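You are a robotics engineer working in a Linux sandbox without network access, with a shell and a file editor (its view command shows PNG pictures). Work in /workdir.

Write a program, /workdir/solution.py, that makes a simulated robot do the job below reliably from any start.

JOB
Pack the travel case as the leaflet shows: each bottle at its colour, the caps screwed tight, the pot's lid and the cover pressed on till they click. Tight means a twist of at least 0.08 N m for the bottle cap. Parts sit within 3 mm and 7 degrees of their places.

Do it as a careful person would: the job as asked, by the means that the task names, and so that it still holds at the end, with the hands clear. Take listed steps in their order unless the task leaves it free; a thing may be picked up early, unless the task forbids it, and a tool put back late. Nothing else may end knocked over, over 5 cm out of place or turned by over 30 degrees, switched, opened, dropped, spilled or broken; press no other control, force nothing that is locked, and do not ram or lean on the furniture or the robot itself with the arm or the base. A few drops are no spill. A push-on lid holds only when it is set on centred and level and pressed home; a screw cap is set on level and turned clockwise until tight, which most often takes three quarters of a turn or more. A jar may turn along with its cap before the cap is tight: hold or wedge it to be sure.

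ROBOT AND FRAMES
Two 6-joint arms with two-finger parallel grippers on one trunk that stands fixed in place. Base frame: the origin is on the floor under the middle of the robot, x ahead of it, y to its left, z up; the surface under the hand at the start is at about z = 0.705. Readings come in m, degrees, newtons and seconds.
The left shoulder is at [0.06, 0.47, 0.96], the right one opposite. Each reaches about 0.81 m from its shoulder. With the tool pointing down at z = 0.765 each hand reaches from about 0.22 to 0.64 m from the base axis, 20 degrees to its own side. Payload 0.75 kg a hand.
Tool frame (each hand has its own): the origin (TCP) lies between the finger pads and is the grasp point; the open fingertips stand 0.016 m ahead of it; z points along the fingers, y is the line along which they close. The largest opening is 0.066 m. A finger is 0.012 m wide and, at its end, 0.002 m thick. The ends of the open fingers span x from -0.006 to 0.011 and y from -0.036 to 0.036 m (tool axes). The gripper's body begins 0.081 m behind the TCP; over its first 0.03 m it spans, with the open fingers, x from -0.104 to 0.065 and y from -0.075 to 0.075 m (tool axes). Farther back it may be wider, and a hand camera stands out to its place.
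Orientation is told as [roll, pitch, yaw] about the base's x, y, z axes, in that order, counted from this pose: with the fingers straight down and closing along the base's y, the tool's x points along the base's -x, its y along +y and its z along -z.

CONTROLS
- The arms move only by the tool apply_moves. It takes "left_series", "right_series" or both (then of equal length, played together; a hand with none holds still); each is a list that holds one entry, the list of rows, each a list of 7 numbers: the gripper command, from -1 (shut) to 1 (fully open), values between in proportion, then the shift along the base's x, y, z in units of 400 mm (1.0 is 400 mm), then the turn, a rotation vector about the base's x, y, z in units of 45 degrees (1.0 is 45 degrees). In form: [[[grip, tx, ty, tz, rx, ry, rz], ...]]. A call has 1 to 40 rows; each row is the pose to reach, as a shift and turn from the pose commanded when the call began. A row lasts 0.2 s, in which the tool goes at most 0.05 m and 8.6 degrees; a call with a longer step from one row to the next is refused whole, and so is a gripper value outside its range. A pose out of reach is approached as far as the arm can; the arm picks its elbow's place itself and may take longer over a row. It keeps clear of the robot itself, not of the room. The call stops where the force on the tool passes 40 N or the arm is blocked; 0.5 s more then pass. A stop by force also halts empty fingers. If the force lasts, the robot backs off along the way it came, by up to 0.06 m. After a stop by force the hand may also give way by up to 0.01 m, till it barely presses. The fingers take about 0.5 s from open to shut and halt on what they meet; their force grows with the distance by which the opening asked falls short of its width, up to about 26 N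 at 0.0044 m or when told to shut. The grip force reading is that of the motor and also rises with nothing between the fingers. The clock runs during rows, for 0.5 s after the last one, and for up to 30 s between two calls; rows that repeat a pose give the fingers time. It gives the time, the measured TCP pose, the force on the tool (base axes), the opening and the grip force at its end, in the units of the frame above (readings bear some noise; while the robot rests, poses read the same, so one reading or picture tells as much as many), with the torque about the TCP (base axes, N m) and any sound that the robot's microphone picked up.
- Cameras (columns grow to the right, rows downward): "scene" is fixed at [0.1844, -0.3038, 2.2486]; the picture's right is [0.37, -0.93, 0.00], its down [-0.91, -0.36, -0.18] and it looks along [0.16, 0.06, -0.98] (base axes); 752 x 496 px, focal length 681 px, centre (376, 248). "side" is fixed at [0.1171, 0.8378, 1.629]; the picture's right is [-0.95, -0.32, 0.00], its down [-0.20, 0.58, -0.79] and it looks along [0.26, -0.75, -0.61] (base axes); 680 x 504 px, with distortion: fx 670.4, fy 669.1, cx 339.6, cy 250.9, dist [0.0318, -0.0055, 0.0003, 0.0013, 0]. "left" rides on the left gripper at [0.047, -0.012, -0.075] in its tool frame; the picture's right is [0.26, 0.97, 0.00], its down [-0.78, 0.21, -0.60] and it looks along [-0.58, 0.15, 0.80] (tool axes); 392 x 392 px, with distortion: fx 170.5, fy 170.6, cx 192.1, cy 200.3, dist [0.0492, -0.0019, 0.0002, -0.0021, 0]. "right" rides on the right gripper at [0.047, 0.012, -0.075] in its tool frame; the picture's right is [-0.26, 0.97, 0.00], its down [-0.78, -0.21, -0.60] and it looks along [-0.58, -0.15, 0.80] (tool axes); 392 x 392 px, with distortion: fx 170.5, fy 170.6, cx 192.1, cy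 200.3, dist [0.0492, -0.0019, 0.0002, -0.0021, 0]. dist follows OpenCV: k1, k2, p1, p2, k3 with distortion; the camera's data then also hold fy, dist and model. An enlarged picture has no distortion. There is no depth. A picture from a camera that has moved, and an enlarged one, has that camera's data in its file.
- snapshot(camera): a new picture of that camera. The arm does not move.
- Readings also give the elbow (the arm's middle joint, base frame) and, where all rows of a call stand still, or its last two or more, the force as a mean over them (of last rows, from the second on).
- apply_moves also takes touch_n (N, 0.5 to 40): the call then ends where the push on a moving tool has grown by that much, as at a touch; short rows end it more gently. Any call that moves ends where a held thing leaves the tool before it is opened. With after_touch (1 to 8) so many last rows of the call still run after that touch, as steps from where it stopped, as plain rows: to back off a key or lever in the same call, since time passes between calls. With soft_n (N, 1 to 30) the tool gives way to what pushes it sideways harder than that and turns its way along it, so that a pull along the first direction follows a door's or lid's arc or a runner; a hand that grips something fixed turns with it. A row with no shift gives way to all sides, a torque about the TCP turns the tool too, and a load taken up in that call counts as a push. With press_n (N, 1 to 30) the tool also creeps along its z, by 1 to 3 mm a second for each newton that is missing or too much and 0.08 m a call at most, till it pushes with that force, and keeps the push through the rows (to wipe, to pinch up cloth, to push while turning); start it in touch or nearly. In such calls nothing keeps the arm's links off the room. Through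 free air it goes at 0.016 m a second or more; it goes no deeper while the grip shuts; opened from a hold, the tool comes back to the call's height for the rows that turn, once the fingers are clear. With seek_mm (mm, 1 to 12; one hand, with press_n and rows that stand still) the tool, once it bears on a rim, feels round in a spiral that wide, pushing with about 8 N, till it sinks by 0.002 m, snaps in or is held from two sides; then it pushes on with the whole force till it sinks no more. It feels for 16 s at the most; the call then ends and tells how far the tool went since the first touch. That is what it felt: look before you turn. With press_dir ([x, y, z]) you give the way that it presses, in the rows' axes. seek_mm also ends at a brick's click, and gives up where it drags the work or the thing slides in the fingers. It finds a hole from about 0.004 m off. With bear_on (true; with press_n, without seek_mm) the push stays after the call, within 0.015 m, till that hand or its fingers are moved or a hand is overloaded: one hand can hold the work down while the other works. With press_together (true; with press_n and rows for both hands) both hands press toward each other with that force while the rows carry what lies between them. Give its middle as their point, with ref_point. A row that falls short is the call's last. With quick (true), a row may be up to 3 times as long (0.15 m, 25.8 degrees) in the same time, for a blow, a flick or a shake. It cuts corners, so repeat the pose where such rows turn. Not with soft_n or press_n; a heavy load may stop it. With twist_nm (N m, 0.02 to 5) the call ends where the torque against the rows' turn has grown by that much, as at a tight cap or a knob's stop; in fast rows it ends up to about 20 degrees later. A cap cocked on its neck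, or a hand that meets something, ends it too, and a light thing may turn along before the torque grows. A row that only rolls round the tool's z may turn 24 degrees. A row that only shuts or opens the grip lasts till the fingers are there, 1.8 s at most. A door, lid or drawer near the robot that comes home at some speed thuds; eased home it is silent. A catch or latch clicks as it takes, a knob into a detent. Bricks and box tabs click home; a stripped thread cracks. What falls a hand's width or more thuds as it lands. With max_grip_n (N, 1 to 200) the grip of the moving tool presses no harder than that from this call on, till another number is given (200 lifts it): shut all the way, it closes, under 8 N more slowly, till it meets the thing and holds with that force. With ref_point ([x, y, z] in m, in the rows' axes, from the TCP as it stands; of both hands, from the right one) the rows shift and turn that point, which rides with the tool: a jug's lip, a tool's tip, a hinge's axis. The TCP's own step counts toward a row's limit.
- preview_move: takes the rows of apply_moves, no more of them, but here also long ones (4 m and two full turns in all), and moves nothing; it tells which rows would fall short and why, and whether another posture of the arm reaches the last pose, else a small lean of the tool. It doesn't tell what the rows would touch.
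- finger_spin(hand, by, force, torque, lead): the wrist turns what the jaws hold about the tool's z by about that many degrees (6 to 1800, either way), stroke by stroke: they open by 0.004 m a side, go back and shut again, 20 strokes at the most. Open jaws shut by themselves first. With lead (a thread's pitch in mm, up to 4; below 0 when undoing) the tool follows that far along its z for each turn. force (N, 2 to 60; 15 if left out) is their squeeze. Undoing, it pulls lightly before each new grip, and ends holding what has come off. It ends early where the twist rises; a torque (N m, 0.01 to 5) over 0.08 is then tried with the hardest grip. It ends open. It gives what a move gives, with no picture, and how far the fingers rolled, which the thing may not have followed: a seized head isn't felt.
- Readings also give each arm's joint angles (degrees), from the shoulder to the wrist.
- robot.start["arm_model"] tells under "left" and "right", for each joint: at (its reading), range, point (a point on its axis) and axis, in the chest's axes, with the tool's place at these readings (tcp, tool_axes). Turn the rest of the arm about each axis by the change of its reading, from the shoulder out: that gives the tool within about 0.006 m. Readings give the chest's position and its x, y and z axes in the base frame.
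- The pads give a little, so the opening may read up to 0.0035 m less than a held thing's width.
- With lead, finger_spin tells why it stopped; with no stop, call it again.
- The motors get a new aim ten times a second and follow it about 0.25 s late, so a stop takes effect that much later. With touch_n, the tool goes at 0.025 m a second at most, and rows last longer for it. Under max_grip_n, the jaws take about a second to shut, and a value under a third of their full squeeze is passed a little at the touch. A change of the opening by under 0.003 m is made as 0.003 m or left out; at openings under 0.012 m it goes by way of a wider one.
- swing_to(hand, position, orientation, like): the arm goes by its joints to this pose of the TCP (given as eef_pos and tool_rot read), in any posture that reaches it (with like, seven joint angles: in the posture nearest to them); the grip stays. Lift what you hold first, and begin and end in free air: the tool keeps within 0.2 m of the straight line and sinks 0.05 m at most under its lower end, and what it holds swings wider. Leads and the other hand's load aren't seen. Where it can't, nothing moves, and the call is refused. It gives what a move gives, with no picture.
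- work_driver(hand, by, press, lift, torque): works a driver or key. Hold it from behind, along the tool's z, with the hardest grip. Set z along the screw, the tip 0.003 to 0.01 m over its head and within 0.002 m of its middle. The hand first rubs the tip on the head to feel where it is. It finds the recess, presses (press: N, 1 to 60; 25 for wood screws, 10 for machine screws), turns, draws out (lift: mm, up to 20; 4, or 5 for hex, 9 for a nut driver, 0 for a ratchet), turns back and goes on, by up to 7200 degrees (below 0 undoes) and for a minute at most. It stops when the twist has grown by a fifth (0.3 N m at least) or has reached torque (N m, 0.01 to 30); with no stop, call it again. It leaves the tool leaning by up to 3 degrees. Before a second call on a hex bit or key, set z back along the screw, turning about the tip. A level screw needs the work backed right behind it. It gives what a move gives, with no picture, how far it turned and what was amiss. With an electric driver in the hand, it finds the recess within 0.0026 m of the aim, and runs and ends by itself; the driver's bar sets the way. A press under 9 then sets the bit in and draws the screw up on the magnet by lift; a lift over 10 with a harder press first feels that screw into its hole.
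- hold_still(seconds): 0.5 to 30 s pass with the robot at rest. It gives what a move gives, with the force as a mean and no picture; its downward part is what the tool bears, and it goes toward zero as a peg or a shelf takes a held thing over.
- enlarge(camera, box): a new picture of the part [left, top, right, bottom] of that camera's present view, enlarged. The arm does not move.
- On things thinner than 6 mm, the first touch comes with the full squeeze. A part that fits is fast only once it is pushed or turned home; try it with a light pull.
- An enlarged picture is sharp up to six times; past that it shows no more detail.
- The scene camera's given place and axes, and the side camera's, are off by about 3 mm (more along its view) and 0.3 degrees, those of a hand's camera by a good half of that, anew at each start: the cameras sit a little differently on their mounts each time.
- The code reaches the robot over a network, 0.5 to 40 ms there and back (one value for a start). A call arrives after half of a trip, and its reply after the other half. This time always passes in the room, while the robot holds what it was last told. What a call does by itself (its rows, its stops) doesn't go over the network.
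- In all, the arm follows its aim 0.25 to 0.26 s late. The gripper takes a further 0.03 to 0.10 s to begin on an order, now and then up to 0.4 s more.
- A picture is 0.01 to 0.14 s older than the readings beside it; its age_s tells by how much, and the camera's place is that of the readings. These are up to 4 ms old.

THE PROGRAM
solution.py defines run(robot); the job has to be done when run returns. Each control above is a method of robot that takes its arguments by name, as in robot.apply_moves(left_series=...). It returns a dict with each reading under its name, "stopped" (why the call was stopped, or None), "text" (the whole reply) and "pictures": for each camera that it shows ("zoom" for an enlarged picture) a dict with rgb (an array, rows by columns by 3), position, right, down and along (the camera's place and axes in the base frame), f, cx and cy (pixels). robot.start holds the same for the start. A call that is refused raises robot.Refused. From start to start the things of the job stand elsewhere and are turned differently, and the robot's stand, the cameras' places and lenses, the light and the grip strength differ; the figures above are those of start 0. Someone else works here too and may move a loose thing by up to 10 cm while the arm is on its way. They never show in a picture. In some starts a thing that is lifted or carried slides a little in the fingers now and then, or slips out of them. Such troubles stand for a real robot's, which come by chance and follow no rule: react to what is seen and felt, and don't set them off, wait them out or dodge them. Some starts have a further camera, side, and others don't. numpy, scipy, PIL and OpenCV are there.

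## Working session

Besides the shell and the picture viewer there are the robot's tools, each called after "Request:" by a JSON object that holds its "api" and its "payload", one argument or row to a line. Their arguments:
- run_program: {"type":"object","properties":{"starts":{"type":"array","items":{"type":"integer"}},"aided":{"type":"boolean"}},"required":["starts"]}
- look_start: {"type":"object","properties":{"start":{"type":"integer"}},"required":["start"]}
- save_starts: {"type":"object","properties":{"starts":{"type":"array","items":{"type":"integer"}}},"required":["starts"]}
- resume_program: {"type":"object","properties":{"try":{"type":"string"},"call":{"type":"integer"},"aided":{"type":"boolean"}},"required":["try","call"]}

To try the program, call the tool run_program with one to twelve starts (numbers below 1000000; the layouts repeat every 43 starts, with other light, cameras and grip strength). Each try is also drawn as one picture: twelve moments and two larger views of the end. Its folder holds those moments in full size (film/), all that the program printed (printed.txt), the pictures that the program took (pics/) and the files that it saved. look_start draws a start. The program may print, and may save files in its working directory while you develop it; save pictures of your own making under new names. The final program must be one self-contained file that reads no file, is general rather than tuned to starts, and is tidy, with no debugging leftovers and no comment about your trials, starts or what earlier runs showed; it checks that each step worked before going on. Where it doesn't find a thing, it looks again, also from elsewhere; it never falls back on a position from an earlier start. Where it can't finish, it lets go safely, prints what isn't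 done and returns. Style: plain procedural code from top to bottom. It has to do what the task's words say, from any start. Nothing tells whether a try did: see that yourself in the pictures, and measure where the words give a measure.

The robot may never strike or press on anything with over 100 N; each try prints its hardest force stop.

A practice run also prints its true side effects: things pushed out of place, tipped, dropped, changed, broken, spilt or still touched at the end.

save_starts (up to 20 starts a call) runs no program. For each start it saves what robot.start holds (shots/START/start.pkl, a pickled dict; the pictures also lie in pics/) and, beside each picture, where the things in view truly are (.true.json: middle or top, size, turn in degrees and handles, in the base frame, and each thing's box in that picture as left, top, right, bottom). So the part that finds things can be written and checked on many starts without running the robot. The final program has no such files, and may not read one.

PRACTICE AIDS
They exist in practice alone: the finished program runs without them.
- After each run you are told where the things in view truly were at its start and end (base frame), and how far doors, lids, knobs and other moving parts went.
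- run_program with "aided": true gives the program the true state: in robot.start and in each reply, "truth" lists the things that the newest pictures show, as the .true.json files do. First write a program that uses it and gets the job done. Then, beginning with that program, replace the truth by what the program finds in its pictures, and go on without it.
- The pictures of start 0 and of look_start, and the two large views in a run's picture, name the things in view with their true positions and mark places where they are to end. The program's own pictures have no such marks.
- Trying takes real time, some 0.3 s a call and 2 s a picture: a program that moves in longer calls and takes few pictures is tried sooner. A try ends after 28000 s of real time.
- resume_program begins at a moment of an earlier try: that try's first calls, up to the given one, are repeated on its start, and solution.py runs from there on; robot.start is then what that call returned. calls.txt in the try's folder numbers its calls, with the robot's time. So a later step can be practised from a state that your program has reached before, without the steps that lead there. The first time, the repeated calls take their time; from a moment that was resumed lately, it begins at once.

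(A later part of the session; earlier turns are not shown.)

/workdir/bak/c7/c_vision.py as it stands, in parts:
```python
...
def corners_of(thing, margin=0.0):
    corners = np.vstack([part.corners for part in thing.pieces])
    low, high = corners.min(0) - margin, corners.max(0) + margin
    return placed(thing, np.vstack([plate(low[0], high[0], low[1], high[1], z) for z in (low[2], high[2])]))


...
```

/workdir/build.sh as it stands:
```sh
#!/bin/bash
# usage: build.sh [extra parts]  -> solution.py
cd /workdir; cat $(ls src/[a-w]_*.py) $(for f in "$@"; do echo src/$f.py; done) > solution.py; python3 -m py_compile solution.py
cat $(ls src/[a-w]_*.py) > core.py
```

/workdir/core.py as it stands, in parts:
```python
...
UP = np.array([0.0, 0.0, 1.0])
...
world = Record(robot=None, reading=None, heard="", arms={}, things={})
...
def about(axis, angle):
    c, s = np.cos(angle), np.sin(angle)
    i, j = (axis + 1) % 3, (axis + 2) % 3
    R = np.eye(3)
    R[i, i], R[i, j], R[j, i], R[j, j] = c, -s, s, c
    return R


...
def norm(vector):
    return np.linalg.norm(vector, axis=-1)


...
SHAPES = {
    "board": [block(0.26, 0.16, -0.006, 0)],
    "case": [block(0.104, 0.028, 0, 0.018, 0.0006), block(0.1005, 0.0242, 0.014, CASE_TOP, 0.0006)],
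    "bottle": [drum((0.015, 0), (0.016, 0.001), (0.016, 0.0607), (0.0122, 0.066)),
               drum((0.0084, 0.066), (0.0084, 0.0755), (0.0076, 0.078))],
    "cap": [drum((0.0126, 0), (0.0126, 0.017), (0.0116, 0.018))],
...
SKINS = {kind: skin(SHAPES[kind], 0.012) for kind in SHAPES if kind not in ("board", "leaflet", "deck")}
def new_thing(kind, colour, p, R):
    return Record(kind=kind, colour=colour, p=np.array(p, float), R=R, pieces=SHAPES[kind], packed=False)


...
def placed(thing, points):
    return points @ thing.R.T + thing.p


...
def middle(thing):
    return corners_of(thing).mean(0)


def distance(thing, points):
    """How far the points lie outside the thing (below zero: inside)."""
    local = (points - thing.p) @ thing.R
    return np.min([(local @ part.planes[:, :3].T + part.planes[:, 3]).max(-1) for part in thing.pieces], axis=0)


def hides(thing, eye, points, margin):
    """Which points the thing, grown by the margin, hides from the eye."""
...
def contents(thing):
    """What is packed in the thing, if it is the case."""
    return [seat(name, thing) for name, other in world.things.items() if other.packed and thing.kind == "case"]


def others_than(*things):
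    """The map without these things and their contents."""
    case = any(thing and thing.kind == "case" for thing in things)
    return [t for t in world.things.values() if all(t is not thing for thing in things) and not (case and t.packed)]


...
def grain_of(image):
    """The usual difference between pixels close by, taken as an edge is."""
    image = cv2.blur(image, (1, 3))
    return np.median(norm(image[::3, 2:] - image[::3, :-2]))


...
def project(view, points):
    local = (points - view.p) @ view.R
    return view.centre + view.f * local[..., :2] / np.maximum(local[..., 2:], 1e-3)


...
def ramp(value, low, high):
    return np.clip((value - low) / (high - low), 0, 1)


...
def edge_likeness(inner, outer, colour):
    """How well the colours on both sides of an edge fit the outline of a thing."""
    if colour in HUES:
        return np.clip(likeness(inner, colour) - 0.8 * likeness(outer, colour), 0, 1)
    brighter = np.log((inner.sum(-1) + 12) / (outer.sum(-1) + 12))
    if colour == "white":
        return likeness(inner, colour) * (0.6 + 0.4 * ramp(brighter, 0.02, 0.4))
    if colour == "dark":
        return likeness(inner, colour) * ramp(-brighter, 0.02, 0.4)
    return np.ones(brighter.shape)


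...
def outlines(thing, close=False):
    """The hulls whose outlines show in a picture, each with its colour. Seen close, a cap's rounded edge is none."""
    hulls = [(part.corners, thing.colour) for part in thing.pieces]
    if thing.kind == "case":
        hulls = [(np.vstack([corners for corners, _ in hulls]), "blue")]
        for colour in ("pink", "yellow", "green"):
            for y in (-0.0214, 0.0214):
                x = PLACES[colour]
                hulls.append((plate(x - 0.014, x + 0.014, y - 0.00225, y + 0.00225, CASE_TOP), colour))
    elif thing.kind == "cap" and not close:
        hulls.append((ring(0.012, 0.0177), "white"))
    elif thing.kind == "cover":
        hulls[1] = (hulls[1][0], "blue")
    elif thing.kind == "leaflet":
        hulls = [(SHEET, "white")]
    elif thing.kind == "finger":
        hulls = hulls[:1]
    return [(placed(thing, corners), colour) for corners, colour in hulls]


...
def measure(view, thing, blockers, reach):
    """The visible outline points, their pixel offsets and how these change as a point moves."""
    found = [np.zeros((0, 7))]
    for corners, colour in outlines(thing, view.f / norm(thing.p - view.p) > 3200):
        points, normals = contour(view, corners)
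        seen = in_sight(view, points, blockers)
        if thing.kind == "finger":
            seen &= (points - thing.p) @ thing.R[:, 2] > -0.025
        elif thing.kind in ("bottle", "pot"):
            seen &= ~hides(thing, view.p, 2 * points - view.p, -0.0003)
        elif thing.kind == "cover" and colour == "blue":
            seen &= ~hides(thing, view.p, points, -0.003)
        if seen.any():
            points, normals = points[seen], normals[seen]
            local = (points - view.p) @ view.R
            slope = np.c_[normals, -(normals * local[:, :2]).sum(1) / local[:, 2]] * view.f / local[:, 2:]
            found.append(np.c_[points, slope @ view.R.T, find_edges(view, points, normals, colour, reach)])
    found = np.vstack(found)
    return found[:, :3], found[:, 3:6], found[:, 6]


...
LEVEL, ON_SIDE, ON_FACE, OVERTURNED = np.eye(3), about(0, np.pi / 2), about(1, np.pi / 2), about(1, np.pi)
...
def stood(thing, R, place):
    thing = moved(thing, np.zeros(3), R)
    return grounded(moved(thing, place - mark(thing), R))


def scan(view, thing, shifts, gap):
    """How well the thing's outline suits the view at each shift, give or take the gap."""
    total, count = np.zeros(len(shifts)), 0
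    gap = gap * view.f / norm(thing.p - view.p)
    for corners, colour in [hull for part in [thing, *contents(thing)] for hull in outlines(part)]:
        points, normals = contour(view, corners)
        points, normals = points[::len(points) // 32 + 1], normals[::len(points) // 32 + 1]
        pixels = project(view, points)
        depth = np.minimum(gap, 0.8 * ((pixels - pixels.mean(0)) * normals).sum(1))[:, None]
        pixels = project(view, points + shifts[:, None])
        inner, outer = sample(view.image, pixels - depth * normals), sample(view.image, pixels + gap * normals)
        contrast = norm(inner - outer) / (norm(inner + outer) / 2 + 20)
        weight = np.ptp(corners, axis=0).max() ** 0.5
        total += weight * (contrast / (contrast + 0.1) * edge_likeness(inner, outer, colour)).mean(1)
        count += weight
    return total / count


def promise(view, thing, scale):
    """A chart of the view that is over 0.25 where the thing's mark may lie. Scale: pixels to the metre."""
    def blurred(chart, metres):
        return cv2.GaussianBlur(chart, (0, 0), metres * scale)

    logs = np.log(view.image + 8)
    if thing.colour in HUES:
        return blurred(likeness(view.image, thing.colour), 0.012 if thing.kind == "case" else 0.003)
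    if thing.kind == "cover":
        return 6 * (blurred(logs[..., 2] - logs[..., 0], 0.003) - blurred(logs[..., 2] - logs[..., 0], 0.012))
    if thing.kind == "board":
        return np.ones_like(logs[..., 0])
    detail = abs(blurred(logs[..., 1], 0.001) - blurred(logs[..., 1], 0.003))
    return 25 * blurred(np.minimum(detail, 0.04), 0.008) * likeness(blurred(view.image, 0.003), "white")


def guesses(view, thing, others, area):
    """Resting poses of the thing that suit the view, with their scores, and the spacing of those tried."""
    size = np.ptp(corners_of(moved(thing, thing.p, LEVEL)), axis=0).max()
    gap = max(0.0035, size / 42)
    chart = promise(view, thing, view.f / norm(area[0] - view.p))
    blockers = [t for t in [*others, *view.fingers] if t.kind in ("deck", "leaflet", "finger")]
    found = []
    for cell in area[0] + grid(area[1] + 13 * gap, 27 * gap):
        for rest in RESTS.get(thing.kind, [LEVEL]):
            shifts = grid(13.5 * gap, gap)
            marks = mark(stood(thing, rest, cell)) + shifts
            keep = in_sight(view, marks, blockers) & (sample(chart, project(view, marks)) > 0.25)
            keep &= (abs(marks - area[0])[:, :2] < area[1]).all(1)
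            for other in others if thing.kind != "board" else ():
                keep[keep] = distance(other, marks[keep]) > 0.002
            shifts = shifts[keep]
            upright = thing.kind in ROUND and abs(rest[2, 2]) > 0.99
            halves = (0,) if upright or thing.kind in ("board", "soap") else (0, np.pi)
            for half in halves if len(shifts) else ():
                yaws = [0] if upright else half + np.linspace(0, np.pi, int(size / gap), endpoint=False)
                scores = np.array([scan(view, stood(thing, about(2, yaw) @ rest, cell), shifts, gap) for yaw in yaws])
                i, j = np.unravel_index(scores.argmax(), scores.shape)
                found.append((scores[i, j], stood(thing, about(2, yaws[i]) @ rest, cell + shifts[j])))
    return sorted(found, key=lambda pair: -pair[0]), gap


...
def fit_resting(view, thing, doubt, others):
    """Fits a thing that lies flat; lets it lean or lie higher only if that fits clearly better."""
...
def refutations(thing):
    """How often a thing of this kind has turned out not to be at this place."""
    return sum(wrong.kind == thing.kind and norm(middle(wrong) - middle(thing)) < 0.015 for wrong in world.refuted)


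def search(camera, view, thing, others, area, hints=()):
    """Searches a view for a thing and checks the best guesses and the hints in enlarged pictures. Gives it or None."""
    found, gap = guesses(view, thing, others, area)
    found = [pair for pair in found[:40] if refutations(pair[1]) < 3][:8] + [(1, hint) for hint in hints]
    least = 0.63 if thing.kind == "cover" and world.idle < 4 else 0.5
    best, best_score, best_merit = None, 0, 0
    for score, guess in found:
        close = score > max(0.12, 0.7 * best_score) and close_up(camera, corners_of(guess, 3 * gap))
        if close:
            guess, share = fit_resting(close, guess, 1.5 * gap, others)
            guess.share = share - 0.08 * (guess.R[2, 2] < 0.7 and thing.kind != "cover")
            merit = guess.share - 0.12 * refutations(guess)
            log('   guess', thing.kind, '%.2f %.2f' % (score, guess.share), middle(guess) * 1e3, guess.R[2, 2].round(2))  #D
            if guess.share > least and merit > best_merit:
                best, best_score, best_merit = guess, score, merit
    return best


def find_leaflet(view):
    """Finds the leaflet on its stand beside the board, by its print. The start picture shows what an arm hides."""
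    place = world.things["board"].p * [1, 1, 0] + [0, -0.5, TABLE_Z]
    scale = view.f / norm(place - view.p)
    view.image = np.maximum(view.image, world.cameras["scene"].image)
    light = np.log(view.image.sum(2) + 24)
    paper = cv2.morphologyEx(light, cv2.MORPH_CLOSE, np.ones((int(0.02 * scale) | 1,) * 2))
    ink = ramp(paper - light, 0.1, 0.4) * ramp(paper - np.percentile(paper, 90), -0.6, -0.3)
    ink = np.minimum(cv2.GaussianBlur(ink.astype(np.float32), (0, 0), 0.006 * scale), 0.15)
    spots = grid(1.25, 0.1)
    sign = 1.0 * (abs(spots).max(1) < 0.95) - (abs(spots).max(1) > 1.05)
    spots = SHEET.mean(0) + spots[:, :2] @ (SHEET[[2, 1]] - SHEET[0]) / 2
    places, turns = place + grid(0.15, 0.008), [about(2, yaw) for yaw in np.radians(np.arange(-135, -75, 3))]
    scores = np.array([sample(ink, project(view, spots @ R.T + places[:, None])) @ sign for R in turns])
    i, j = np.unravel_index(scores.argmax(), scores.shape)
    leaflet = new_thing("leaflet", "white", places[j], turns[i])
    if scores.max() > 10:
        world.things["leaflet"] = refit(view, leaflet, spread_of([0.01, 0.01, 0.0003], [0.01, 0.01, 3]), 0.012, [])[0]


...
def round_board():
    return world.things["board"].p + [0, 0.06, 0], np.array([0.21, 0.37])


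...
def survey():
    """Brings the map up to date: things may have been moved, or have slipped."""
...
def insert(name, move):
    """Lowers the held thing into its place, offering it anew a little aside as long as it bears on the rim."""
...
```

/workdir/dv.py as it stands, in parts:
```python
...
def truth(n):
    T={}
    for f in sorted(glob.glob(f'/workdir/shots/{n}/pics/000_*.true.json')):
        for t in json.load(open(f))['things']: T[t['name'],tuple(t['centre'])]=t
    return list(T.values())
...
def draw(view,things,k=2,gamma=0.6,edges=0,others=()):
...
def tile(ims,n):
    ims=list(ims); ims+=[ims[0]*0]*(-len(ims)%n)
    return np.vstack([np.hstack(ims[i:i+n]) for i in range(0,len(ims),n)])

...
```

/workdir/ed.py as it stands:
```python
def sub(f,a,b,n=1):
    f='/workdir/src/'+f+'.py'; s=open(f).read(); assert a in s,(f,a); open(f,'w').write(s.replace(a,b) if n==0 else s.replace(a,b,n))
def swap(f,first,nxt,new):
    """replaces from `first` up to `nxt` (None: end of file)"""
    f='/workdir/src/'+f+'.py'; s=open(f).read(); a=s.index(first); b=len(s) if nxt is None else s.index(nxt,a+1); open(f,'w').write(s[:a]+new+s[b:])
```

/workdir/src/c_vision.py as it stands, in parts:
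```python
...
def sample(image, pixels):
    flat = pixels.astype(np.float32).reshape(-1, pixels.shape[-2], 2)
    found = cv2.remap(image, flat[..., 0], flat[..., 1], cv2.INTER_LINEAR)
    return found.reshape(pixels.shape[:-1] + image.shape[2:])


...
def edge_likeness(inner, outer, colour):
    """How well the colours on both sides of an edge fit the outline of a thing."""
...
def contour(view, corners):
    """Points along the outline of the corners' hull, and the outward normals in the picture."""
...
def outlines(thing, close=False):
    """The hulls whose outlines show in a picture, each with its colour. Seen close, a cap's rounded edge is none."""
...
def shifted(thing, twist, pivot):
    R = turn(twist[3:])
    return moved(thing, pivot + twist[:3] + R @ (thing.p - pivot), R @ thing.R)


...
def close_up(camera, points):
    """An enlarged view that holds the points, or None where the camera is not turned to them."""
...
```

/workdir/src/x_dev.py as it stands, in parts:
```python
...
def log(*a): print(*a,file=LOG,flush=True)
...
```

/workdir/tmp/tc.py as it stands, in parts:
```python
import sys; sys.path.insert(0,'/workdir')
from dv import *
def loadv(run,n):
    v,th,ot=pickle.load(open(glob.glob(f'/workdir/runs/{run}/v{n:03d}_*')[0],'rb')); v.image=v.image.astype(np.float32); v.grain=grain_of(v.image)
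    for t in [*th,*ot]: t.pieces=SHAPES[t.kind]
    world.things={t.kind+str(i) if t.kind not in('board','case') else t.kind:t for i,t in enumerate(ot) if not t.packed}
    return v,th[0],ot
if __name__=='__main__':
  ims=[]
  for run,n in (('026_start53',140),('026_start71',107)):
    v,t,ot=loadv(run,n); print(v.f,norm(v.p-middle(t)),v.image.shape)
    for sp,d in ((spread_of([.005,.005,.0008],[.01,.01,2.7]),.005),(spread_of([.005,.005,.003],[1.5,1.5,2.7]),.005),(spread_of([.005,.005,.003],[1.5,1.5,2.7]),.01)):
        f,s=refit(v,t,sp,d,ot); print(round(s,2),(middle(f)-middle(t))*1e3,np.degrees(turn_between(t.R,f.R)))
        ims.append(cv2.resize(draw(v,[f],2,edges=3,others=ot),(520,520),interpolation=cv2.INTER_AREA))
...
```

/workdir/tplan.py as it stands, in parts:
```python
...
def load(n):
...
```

View /workdir/tmp/a.png

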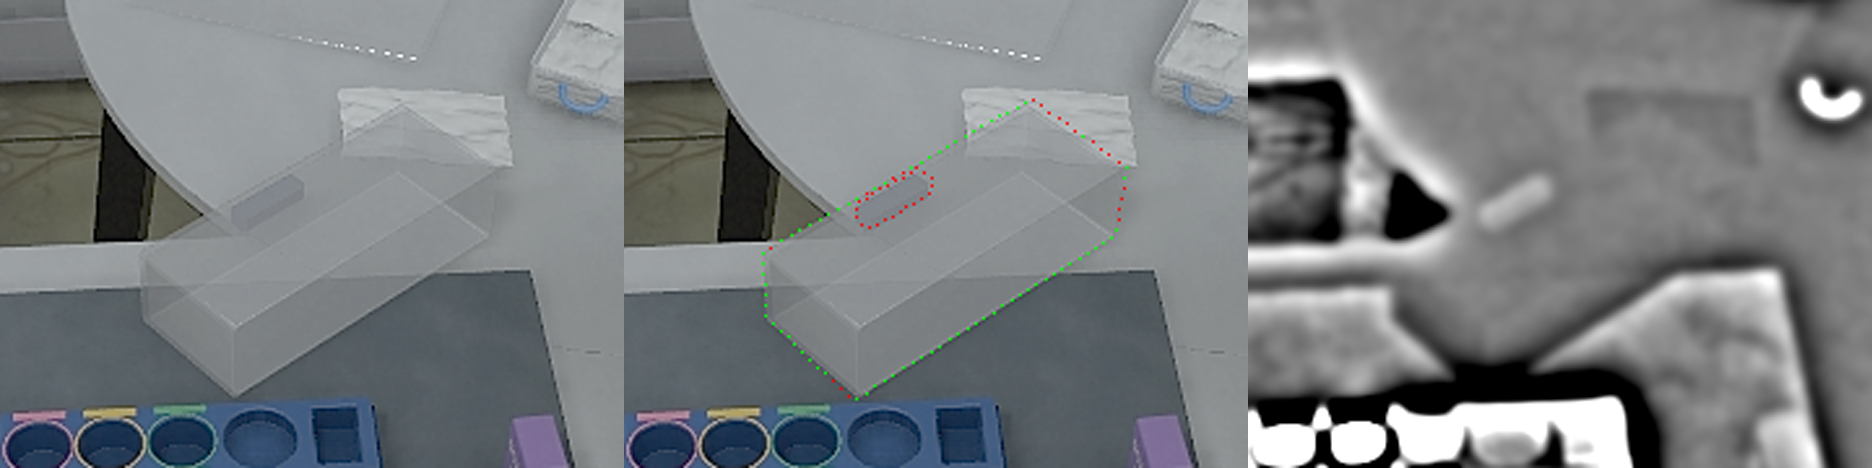

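```bash
cd /workdir; cat > tmp/tcs.py <<'E'
"""rank of the true cover among the guesses, in the first survey of each run"""
import sys; sys.path.insert(0,'/workdir/tmp')
from tc import *
import re
runs=sorted(glob.glob('runs/03[345]_start*')+glob.glob('runs/026_start*'))
part=int(sys.argv[1])
if len(sys.argv)>2: runs=[r for r in runs if r[5:] in sys.argv[2:]]
for r in runs[part::2] if part<2 else runs:
    n=int(r.split('start')[1])%43
    vs=sorted(glob.glob(r+'/v*survey.pkl')); sts=sorted(glob.glob(r+'/state_*.pkl'),key=lambda s:int(s.split('_')[-1][:-4]))
    if not vs or not sts: continue
    v=pickle.load(open(vs[0],'rb'))[0]; v.image=v.image.astype(np.float32); v.grain=grain_of(v.image)
    vars(world).update(pickle.load(open(sts[0],'rb'))); world.refuted=[]; world.idle=0
    for t in world.things.values(): t.pieces=SHAPES[t.kind]
    T=[t for t in truth(n) if 'cover' in t['name']][0]; c=np.array(T['centre'])
    cov=new_thing('cover','clear',round_board()[0],LEVEL); ot=others_than(world.things.get('cover')); t0=time.time()
    found,gap=guesses(v,cov,ot,round_board()); dt=time.time()-t0
    fits=[(s,*fit_resting(v,g,1.5*gap,ot)) for s,g in found[:8]]
    ok=[norm((middle(f)-c)[:2])<0.014 and abs(middle(f)[2]-c[2])<0.008 for s,f,sh in fits]
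    good=[(i,round(float(s),2),round(float(sh),2)) for i,((s,f,sh),o) in enumerate(zip(fits,ok)) if o]; bad=[(s,sh) for (s,f,sh),o in zip(fits,ok) if not o]
    print(r[5:],'%.0fs'%dt,'true',good[:2],'false score %.2f share %.2f'%tuple(np.max(bad,0)) if bad else '',flush=True)
E
cat > tmp/both.sh <<'E'
#!/bin/bash
cd /workdir; export OMP_NUM_THREADS=1; python3 $1 0 > tmp/m1.txt 2>&1 & python3 $1 1 > tmp/m2.txt 2>&1; wait; cat tmp/m1.txt tmp/m2.txt | sort
E
chmod +x tmp/both.sh; tmp/both.sh tmp/tcs.py | tee tmp/cs0.txt
```

```text
026_start44 4s true [(0, 0.79, 0.86)] false score 0.57 share 0.49
026_start46 3s true [(0, 0.75, 0.9)] false score 0.62 share 0.41
026_start49 3s true [(0, 0.6, 0.95)] false score 0.52 share 0.53
026_start50 3s true [(0, 0.77, 0.83)] false score 0.55 share 0.53
026_start51 4s true [] false score 0.57 share 0.46
026_start53 4s true [(0, 0.8, 0.86)] false score 0.58 share 0.47
026_start55 3s true [(0, 0.74, 0.94), (3, 0.57, 0.94)] false score 0.59 share 0.33
026_start56 4s true [(0, 0.66, 0.83), (6, 0.51, 0.75)] false score 0.63 share 0.53
026_start57 3s true [(0, 0.57, 0.83)] false score 0.51 share 0.40
026_start63 3s true [(0, 0.76, 0.85)] false score 0.56 share 0.54
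026_start65 3s true [(0, 0.64, 0.71)] false score 0.56 share 0.57
026_start71 3s true [(0, 0.75, 0.76), (1, 0.6, 0.75)] false score 0.56 share 0.41
033_start44 4s true [(0, 0.79, 0.85)] false score 0.57 share 0.42
033_start45 4s true [(0, 0.68, 0.94), (1, 0.68, 0.94)] false score 0.57 share 0.42
033_start47 4s true [(0, 0.68, 0.71)] false score 0.61 share 0.42
033_start49 3s true [(0, 0.6, 0.95)] false score 0.52 share 0.50
033_start53 4s true [(0, 0.79, 0.87)] false score 0.57 share 0.46
033_start54 3s true [(1, 0.57, 0.74)] false score 0.74 share 0.73
033_start58 4s true [(2, 0.51, 0.89)] false score 0.55 share 0.46
033_start60 3s true [(0, 0.72, 0.82)] false score 0.57 share 0.35
033_start64 4s true [(0, 0.82, 0.99), (1, 0.82, 0.99)] false score 0.59 share 0.34
033_start66 4s true [(0, 0.79, 0.97), (1, 0.79, 0.97)] false score 0.62 share 0.46
033_start71 3s true [(0, 0.75, 0.78), (1, 0.59, 0.76)] false score 0.56 share 0.44
033_start72 3s true [(0, 0.74, 0.79), (1, 0.68, 0.8)] false score 0.59 share 0.54
034_start45 3s true [(0, 0.68, 0.93), (1, 0.68, 0.93)] false score 0.57 share 0.44
034_start47 3s true [(0, 0.68, 0.68)] false score 0.61 share 0.39
034_start49 3s true [(0, 0.6, 0.96)] false score 0.54 share 0.52
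034_start52 3s true [(0, 0.8, 0.96)] false score 0.56 share 0.57
034_start59 3s true [(0, 0.74, 0.89)] false score 0.56 share 0.45
034_start61 3s true [(0, 0.73, 0.84)] false score 0.57 share 0.80
034_start62 3s true [(0, 0.81, 0.84), (1, 0.58, 0.85)] false score 0.57 share 0.40
034_start66 4s true [(0, 0.79, 0.97), (1, 0.79, 0.97)] false score 0.62 share 0.49
034_start67 3s true [(0, 0.76, 0.83), (1, 0.63, 0.45)] false score 0.55 share 0.48
034_start68 4s true [(0, 0.82, 1.0), (1, 0.82, 1.0)] false score 0.58 share 0.55
034_start69 3s true [(2, 0.54, 0.95)] false score 0.59 share 0.69
034_start70 3s true [(0, 0.78, 0.86)] false score 0.59 share 0.42
035_start30 4s true [(0, 0.73, 0.82), (1, 0.67, 0.84)] false score 0.57 share 0.42
035_start31 3s true [(0, 0.75, 0.82), (3, 0.58, 0.82)] false score 0.59 share 0.49
035_start32 4s true [(0, 0.63, 0.96)] false score 0.58 share 0.81
035_start33 3s true [] false score 0.56 share 0.49
035_start34 4s true [(0, 0.79, 0.97), (1, 0.79, 0.97)] false score 0.60 share 0.44
035_start35 3s true [(0, 0.63, 0.84)] false score 0.52 share 0.53
035_start36 3s true [(0, 0.78, 0.85)] false score 0.61 share 0.59
035_start37 4s true [(0, 0.77, 0.96), (1, 0.6, 0.97)] false score 0.59 share 0.38
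035_start38 3s true [(0, 0.81, 0.94), (1, 0.8, 0.94)] false score 0.57 share 0.66
035_start39 3s true [(0, 0.73, 0.82)] false score 0.60 share 0.59
035_start40 4s true [] false score 0.56 share 0.48
035_start41 3s true [(0, 0.76, 0.81)] false score 0.55 share 0.36
```

```bash
cd /workdir; cat > tmp/e2.py <<'E'
import sys; sys.path.insert(0,'/workdir')
from ed import *
sub('c_vision','''    brighter = np.log(''','''    if colour == "bluish":
        bluer = np.log((inner + 8) / (outer + 8)) @ [-1, 0, 1]
        return ramp(bluer, 0.01, 0.05)
    brighter = np.log(''')
sub('c_vision','hulls[1] = (hulls[1][0], "blue")','hulls[1] = (hulls[1][0], "bluish")')
sub('c_vision','''        elif thing.kind == "cover" and colour == "blue":
            seen &= ~hides(thing, view.p, points, -0.003)
''','')
sub('g_find','return 6 * (blurred','return 12 * (blurred')
sub('g_find','''                i, j = np.unravel_index(scores.argmax(), scores.shape)
                found.append((scores[i, j], stood(thing, about(2, yaws[i]) @ rest, cell + shifts[j])))
''','''                for i, j in zip(*np.unravel_index((-scores).argsort(None)[:60], scores.shape)):
                    guess = stood(thing, about(2, yaws[i]) @ rest, cell + shifts[j])
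                    if thing.kind != "cover" or not overlaps(guess, others):
                        found.append((scores[i, j], guess))
                        break
''')
sub('g_find','''def guesses(''','''def overlaps(thing, others):
    """Whether the thing would reach well into another one."""
    near = [t for t in others if t.kind in SKINS and norm(t.p - middle(thing)) < 0.23]
    return any(distance(thing, placed(other, SKINS[other.kind])).min() < -0.007 for other in near)


def guesses(''')
E
python3 tmp/e2.py; ./build.sh x_dev; tmp/both.sh tmp/tcs.py | tee tmp/cs1.txt
```

```text
026_start44 4s true [(0, 0.79, 0.86)] false score 0.61 share 0.73
026_start46 4s true [(0, 0.76, 0.9)] false score 0.62 share 0.72
026_start49 4s true [(0, 0.65, 0.96)] false score 0.57 share 0.49
026_start50 4s true [(0, 0.77, 0.84)] false score 0.60 share 0.59
026_start51 5s true [(0, 0.64, 0.83), (1, 0.61, 0.84)] false score 0.55 share 0.48
026_start53 4s true [(0, 0.81, 0.86)] false score 0.65 share 0.76
026_start55 4s true [(0, 0.77, 0.93), (1, 0.64, 0.93)] false score 0.64 share 0.85
026_start56 4s true [(0, 0.68, 0.82), (3, 0.55, 0.5)] false score 0.62 share 0.47
026_start57 4s true [(0, 0.67, 0.84), (6, 0.52, 0.84)] false score 0.55 share 0.42
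026_start63 4s true [(0, 0.77, 0.79)] false score 0.68 share 0.53
026_start65 4s true [(0, 0.64, 0.71)] false score 0.62 share 0.53
026_start71 4s true [(0, 0.77, 0.79), (2, 0.61, 0.8)] false score 0.63 share 0.70
033_start44 4s true [(0, 0.79, 0.85)] false score 0.61 share 0.73
033_start45 4s true [(0, 0.68, 0.94), (1, 0.68, 0.94)] false score 0.58 share 0.49
033_start47 4s true [(0, 0.69, 0.71)] false score 0.58 share 0.45
033_start49 4s true [(0, 0.65, 0.96)] false score 0.56 share 0.48
033_start53 5s true [(0, 0.81, 0.86)] false score 0.63 share 0.65
033_start54 5s true [(0, 0.77, 0.64), (1, 0.67, 0.79)] false score 0.64 share 0.72
033_start58 5s true [(0, 0.71, 0.92)] false score 0.54 share 0.53
033_start60 4s true [(0, 0.73, 0.8)] false score 0.58 share 0.60
033_start64 5s true [(0, 0.82, 0.99), (1, 0.82, 0.99)] false score 0.69 share 0.57
033_start66 5s true [(0, 0.79, 0.97), (1, 0.79, 0.97)] false score 0.63 share 0.51
033_start71 4s true [(0, 0.77, 0.79)] false score 0.63 share 0.73
033_start72 4s true [(0, 0.75, 0.81), (1, 0.7, 0.84)] false score 0.63 share 0.65
034_start45 4s true [(0, 0.68, 0.93), (1, 0.68, 0.93)] false score 0.57 share 0.51
034_start47 4s true [(0, 0.69, 0.68)] false score 0.58 share 0.42
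034_start49 4s true [(0, 0.66, 0.96)] false score 0.54 share 0.53
034_start52 4s true [(0, 0.81, 0.96)] false score 0.68 share 0.81
034_start59 4s true [(0, 0.77, 0.89)] false score 0.62 share 0.63
034_start61 4s true [(0, 0.73, 0.83)] false score 0.61 share 0.81
034_start62 5s true [(0, 0.81, 0.86), (2, 0.63, 0.84)] false score 0.65 share 0.67
034_start66 5s true [(0, 0.79, 0.97), (1, 0.79, 0.97)] false score 0.65 share 0.53
034_start67 4s true [(0, 0.76, 0.81), (1, 0.63, 0.48)] false score 0.60 share 0.49
034_start68 5s true [(0, 0.82, 1.0), (1, 0.82, 1.0)] false score 0.63 share 0.63
034_start69 4s true [(2, 0.63, 0.92)] false score 0.66 share 0.66
034_start70 4s true [(0, 0.78, 0.87)] false score 0.60 share 0.68
035_start30 4s true [(0, 0.73, 0.82), (1, 0.68, 0.82)] false score 0.57 share 0.52
035_start31 4s true [(0, 0.84, 0.84), (2, 0.65, 0.7)] false score 0.69 share 0.73
035_start32 5s true [] false score 0.75 share 0.81
035_start33 4s true [(0, 0.57, 0.81)] false score 0.57 share 0.61
035_start34 4s true [(0, 0.79, 0.97), (1, 0.79, 0.97)] false score 0.67 share 0.64
035_start35 4s true [(0, 0.66, 0.82), (1, 0.63, 0.72)] false score 0.59 share 0.54
035_start36 4s true [(0, 0.79, 0.9), (1, 0.67, 0.82)] false score 0.64 share 0.69
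035_start37 4s true [(0, 0.78, 0.95), (4, 0.62, 0.97)] false score 0.67 share 0.70
035_start38 4s true [(0, 0.82, 0.94), (1, 0.81, 0.94)] false score 0.67 share 0.84
035_start39 4s true [(0, 0.76, 0.81)] false score 0.60 share 0.54
035_start40 4s true [(0, 0.62, 0.83), (1, 0.6, 0.81)] false score 0.58 share 0.66
035_start41 4s true [(0, 0.76, 0.87)] false score 0.61 share 0.76
```

```bash
cd /workdir; cat > tmp/tcv.py <<'E'
import sys; sys.path.insert(0,'/workdir/tmp')
from tc import *
ims=[]
for r in sys.argv[1:]:
    r='runs/'+r; n=int(r.split('start')[1])%43
    vs=sorted(glob.glob(r+'/v*survey.pkl')); sts=sorted(glob.glob(r+'/state_*.pkl'),key=lambda s:int(s.split('_')[-1][:-4]))
    v=pickle.load(open(vs[0],'rb'))[0]; v.image=v.image.astype(np.float32); v.grain=grain_of(v.image)
    vars(world).update(pickle.load(open(sts[0],'rb'))); world.refuted=[]; world.idle=0
    for t in world.things.values(): t.pieces=SHAPES[t.kind]
    T=[t for t in truth(n) if 'cover' in t['name']][0]; c=np.array(T['centre'])
    cov=new_thing('cover','clear',round_board()[0],LEVEL); ot=others_than(world.things.get('cover'))
    found,gap=guesses(v,cov,ot,round_board())
    fits=sorted([(s,*fit_resting(v,g,1.5*gap,ot)) for s,g in found[:8]],key=lambda f:-f[2])
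    for s,f,sh in fits[:4]:
        u=project(v,middle(f)).astype(int); im=np.pad(draw(v,[f],2,edges=3),((200,200),(200,200),(0,0)))[2*u[1]+10:2*u[1]+390,2*u[0]:2*u[0]+400].copy()
        cv2.putText(im,'%s %.2f %.2f %s'%(r[-2:],s,sh,((middle(f)-c)*1e3).round()),(4,16),0,.55,(255,255,0),1); ims.append(im)
cv2.imwrite('tmp/a.png',tile(ims,4)[...,::-1])
E
OMP_NUM_THREADS=1 python3 tmp/tcv.py 035_start32 033_start54 026_start55 035_start38
```

```text
(no output)
```

View /workdir/tmp/a.png

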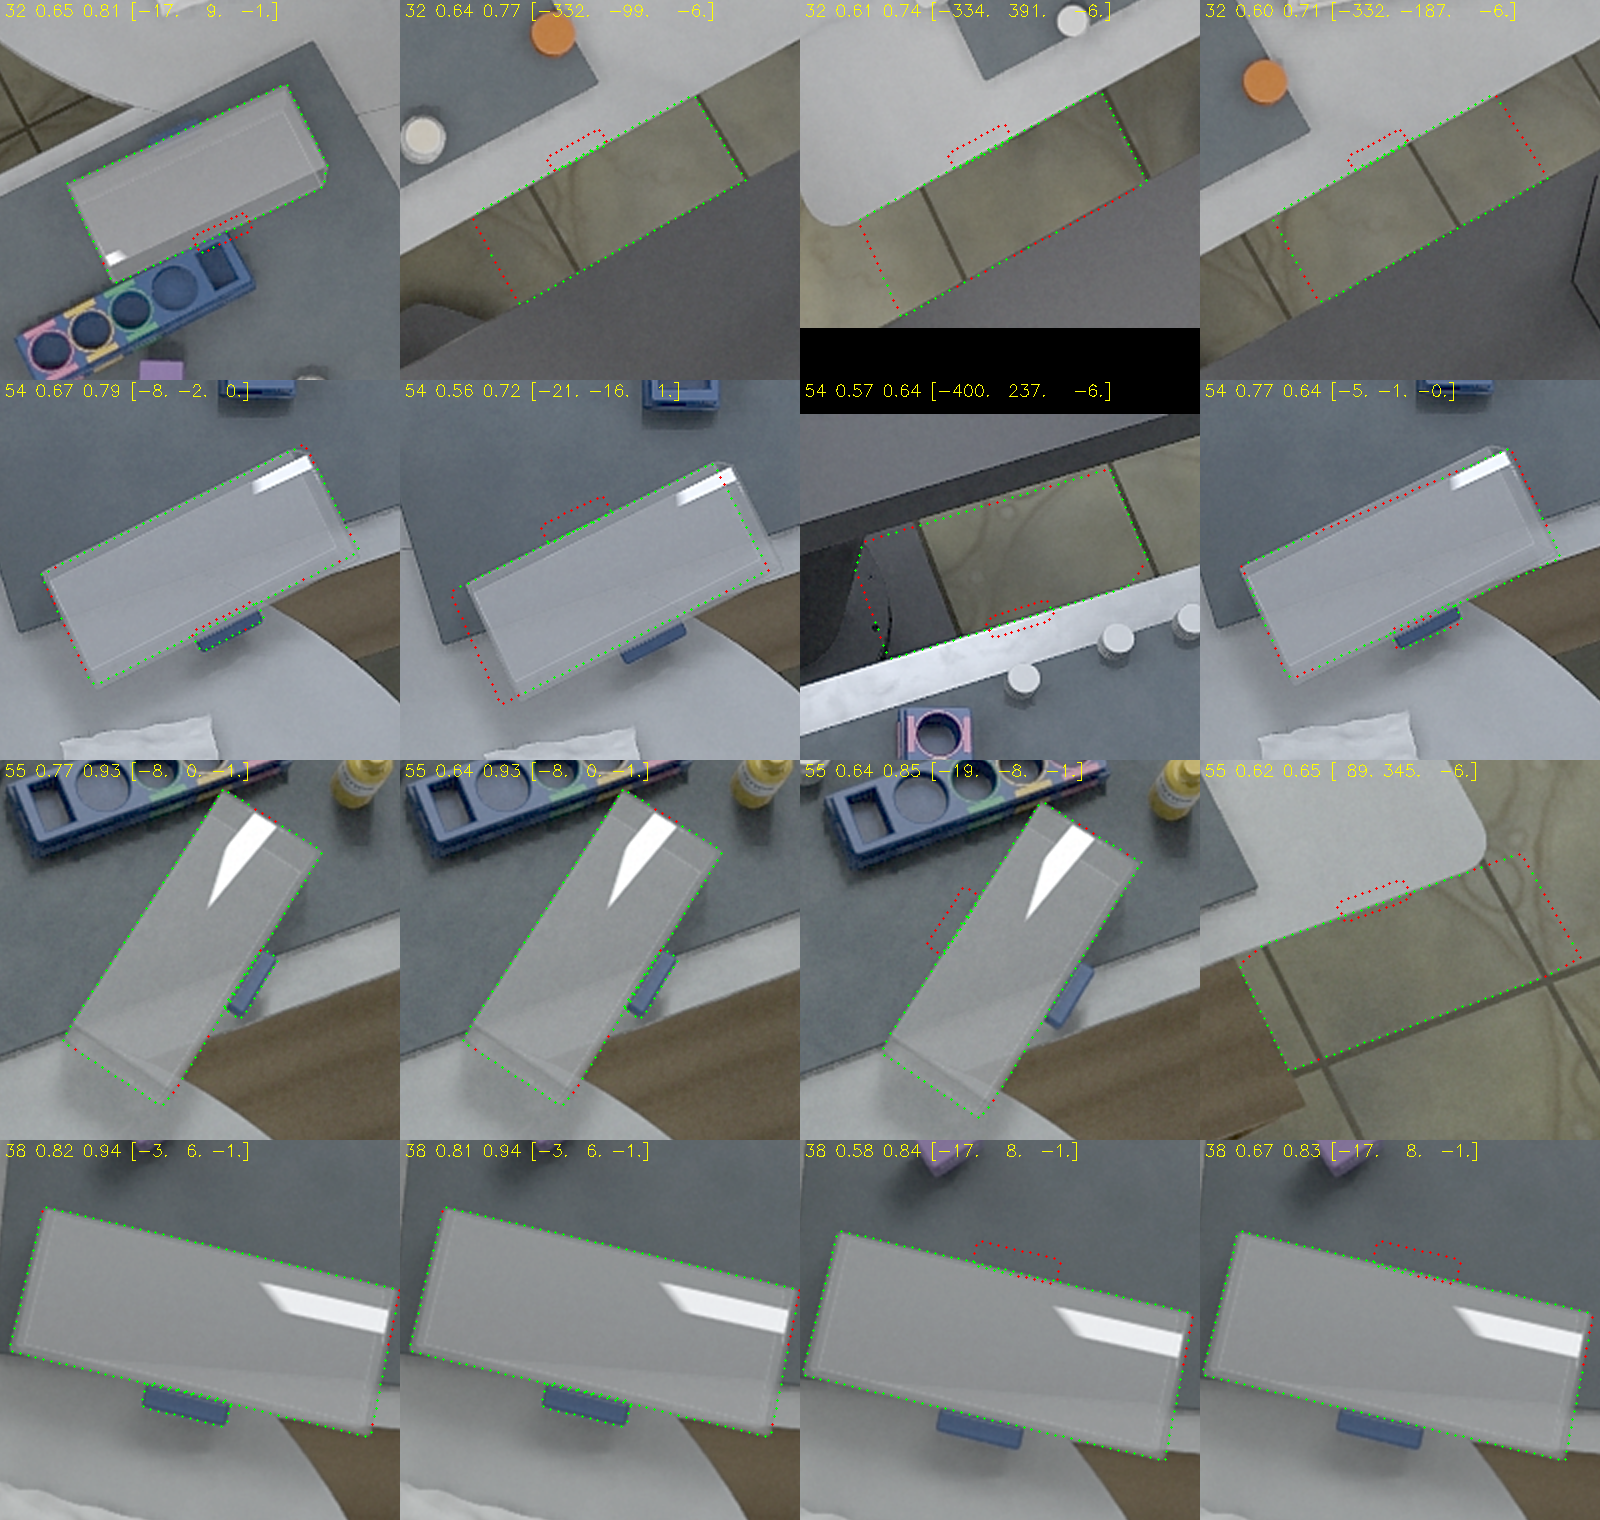

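```bash
cd /workdir; cp bak/c11/c_vision.py src/c_vision.py; cat > tmp/e3.py <<'E'
import sys; sys.path.insert(0,'/workdir')
from ed import *
swap('g_find','def scan(','def promise(','''def sides(view, corners, shifts, gap):
    """The colours a gap within and a gap without the outline of these corners, at each shift."""
    points, normals = contour(view, corners)
    points, normals = points[::len(points) // 32 + 1], normals[::len(points) // 32 + 1]
    pixels, gap = project(view, points), gap * view.f / norm(corners.mean(0) - view.p)
    depth = np.minimum(gap, 0.8 * ((pixels - pixels.mean(0)) * normals).sum(1))[:, None]
    pixels = project(view, points + shifts[:, None])
    return sample(view.image, pixels - depth * normals), sample(view.image, pixels + gap * normals)


def handle_shown(view, cover, shifts=np.zeros((1, 3))):
    """How surely the handle is bluer than what is all round it, as it is even when seen through the cover."""
    inner, outer = sides(view, placed(cover, cover.pieces[1].corners), shifts, 0.006)
    return ramp(ramp(np.log((inner + 8) / (outer + 8)) @ [-1, 0, 1], 0.005, 0.035).mean(1), 0.3, 0.85)


def scan(view, thing, shifts, gap):
    """How well the thing's outline suits the view at each shift, give or take the gap."""
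    total, count = np.zeros(len(shifts)), 0
    for corners, colour in [hull for part in [thing, *contents(thing)] for hull in outlines(part)]:
        inner, outer = sides(view, corners, shifts, gap)
        contrast = norm(inner - outer) / (norm(inner + outer) / 2 + 20)
        weight = np.ptp(corners, axis=0).max() ** 0.5
        total += weight * (contrast / (contrast + 0.1) * edge_likeness(inner, outer, colour)).mean(1)
        count += weight
    return 0.75 * total / count + 0.25 * handle_shown(view, thing, shifts) if thing.kind == "cover" else total / count


''')
swap('g_find','def search(','def find_leaflet(','''def examine(view, guess, doubt, others):
    """Fits a guess to a close view. Gives it with the share that speaks for it; a cover must show its handle."""
    found, share = fit_resting(view, guess, doubt, others)
    if found.kind == "cover":
        twin = shifted(found, np.r_[0, 0, 0, np.pi * UP], placed(found, found.pieces[0].corners).mean(0))
        twin = shifted(found, np.r_[0, 0, 0, np.pi * UP], placed(found, np.array([0, 0, 0.041])))
        found = max(found, twin, key=lambda cover: handle_shown(view, cover))
        share *= 0.6 + 0.4 * handle_shown(view, found)[0]
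    elif found.R[2, 2] < 0.7:
        share -= 0.08
    return Record(**{**vars(found), "share": share})


def search(camera, view, thing, others, area, hints=()):
    """Searches a view for a thing and checks the best guesses and the hints in enlarged pictures. Gives it or None."""
    found, gap = guesses(view, thing, others, area)
    found = [pair for pair in found[:40] if refutations(pair[1]) < 3][:8] + [(1, hint) for hint in hints]
    least = 0.6 if thing.kind == "cover" and world.idle < 4 else 0.5
    best, best_score, best_merit = None, 0, 0
    for score, guess in found:
        close = score > max(0.12, 0.7 * best_score) and close_up(camera, corners_of(guess, 3 * gap))
        if close:
            guess = examine(close, guess, 1.5 * gap, others)
            merit = guess.share - 0.12 * refutations(guess)
            log('   guess', thing.kind, '%.2f %.2f' % (score, guess.share), middle(guess) * 1e3, guess.R[2, 2].round(2))  #D
            if guess.share > least and merit > best_merit:
                best, best_score, best_merit = guess, score, merit
    return best


''')
sub('g_find','''        twin = shifted(found, np.r_[0, 0, 0, np.pi * UP], placed(found, found.pieces[0].corners).mean(0))
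''','')
E
python3 tmp/e3.py; ./build.sh x_dev; sed -i 's/fits=\[(s,\*fit_resting(v,g,1.5\*gap,ot)) for s,g in found\[:8\]\]/fits=[(s,f,f.share) for s,g in found[:8] for f in [examine(v,g,1.5*gap,ot)]]/' tmp/tcs.py;  sed -i 's/\[(s,\*fit_resting(v,g,1.5\*gap,ot)) for s,g in found\[:8\]\]/[(s,f,f.share) for s,g in found[:8] for f in [examine(v,g,1.5*gap,ot)]]/' tmp/tcv.py; tmp/both.sh tmp/tcs.py | tee tmp/cs2.txt
```

```text
026_start44 8s true [(0, 0.84, 0.86), (3, 0.56, 0.86)] false score 0.64 share 0.37
026_start46 7s true [(0, 0.82, 0.9)] false score 0.66 share 0.50
026_start49 6s true [(0, 0.7, 0.95)] false score 0.54 share 0.61
026_start50 7s true [(0, 0.82, 0.83)] false score 0.61 share 0.44
026_start51 8s true [(0, 0.6, 0.75), (1, 0.57, 0.76)] false score 0.55 share 0.40
026_start53 8s true [(0, 0.85, 0.86)] false score 0.66 share 0.54
026_start55 6s true [(0, 0.8, 0.94), (1, 0.67, 0.94)] false score 0.65 share 0.45
026_start56 7s true [(0, 0.74, 0.83), (1, 0.63, 0.75)] false score 0.61 share 0.32
026_start57 6s true [(0, 0.67, 0.83)] false score 0.59 share 0.58
026_start63 7s true [(0, 0.82, 0.85), (1, 0.63, 0.81)] false score 0.61 share 0.32
026_start65 7s true [(0, 0.73, 0.71)] false score 0.64 share 0.41
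026_start71 7s true [(0, 0.81, 0.76)] false score 0.68 share 0.60
033_start44 8s true [(0, 0.85, 0.85), (3, 0.55, 0.86)] false score 0.64 share 0.44
033_start45 7s true [(0, 0.76, 0.94), (1, 0.76, 0.94)] false score 0.67 share 0.43
033_start47 8s true [(0, 0.76, 0.71)] false score 0.68 share 0.39
033_start49 6s true [(0, 0.7, 0.95)] false score 0.54 share 0.61
033_start53 8s true [(0, 0.85, 0.87)] false score 0.66 share 0.45
033_start54 7s true [(1, 0.68, 0.74)] false score 0.80 share 0.73
033_start58 8s true [(0, 0.65, 0.89)] false score 0.58 share 0.41
033_start60 7s true [(0, 0.79, 0.82)] false score 0.63 share 0.35
033_start64 8s true [(0, 0.86, 0.99), (1, 0.86, 0.99)] false score 0.67 share 0.34
033_start66 8s true [(0, 0.84, 0.97), (1, 0.84, 0.97)] false score 0.71 share 0.47
033_start71 7s true [(0, 0.81, 0.78)] false score 0.68 share 0.62
033_start72 7s true [(0, 0.81, 0.79), (1, 0.76, 0.8)] false score 0.69 share 0.36
034_start45 7s true [(0, 0.76, 0.93), (1, 0.76, 0.93)] false score 0.67 share 0.41
034_start47 7s true [(0, 0.76, 0.68)] false score 0.68 share 0.42
034_start49 6s true [(0, 0.7, 0.96)] false score 0.54 share 0.68
034_start52 7s true [(0, 0.85, 0.96)] false score 0.63 share 0.37
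034_start59 7s true [(0, 0.81, 0.89)] false score 0.67 share 0.47
034_start61 7s true [(0, 0.8, 0.84)] false score 0.66 share 0.80
034_start62 7s true [(0, 0.86, 0.84), (3, 0.69, 0.85)] false score 0.69 share 0.40
034_start66 8s true [(0, 0.84, 0.97), (1, 0.84, 0.97)] false score 0.72 share 0.49
034_start67 6s true [(0, 0.82, 0.83), (1, 0.72, 0.45)] false score 0.58 share 0.36
034_start68 8s true [(0, 0.86, 1.0), (1, 0.86, 1.0)] false score 0.64 share 0.43
034_start69 6s true [(1, 0.65, 0.95), (7, 0.58, 0.95)] false score 0.67 share 0.64
034_start70 7s true [(0, 0.83, 0.86)] false score 0.59 share 0.37
035_start30 8s true [(0, 0.8, 0.82), (1, 0.75, 0.84)] false score 0.58 share 0.37
035_start31 7s true [(0, 0.81, 0.82), (4, 0.58, 0.82)] false score 0.70 share 0.42
035_start32 8s true [(0, 0.72, 0.96), (2, 0.6, 0.81)] false score 0.61 share 0.43
035_start33 7s true [(0, 0.57, 0.76), (6, 0.47, 0.76)] false score 0.50 share 0.18
035_start34 8s true [(0, 0.84, 0.97), (1, 0.84, 0.97)] false score 0.69 share 0.32
035_start35 7s true [(0, 0.72, 0.84)] false score 0.62 share 0.42
035_start36 7s true [(0, 0.83, 0.85)] false score 0.65 share 0.57
035_start37 7s true [(0, 0.83, 0.96), (1, 0.69, 0.97)] false score 0.62 share 0.38
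035_start38 7s true [(0, 0.86, 0.94), (1, 0.85, 0.94)] false score 0.64 share 0.37
035_start39 7s true [(0, 0.8, 0.82)] false score 0.64 share 0.32
035_start40 7s true [(0, 0.6, 0.72), (1, 0.59, 0.71)] false score 0.47 share 0.32
035_start41 7s true [(0, 0.82, 0.81)] false score 0.61 share 0.42
```

```bash
cd /workdir; sed -i 's/for s,f,sh in fits\[:4\]/for s,f,sh in fits[:2]/' tmp/tcv.py; OMP_NUM_THREADS=1 python3 tmp/tcv.py 034_start61 033_start54 034_start69 034_start49
```

```text
(no output)
```

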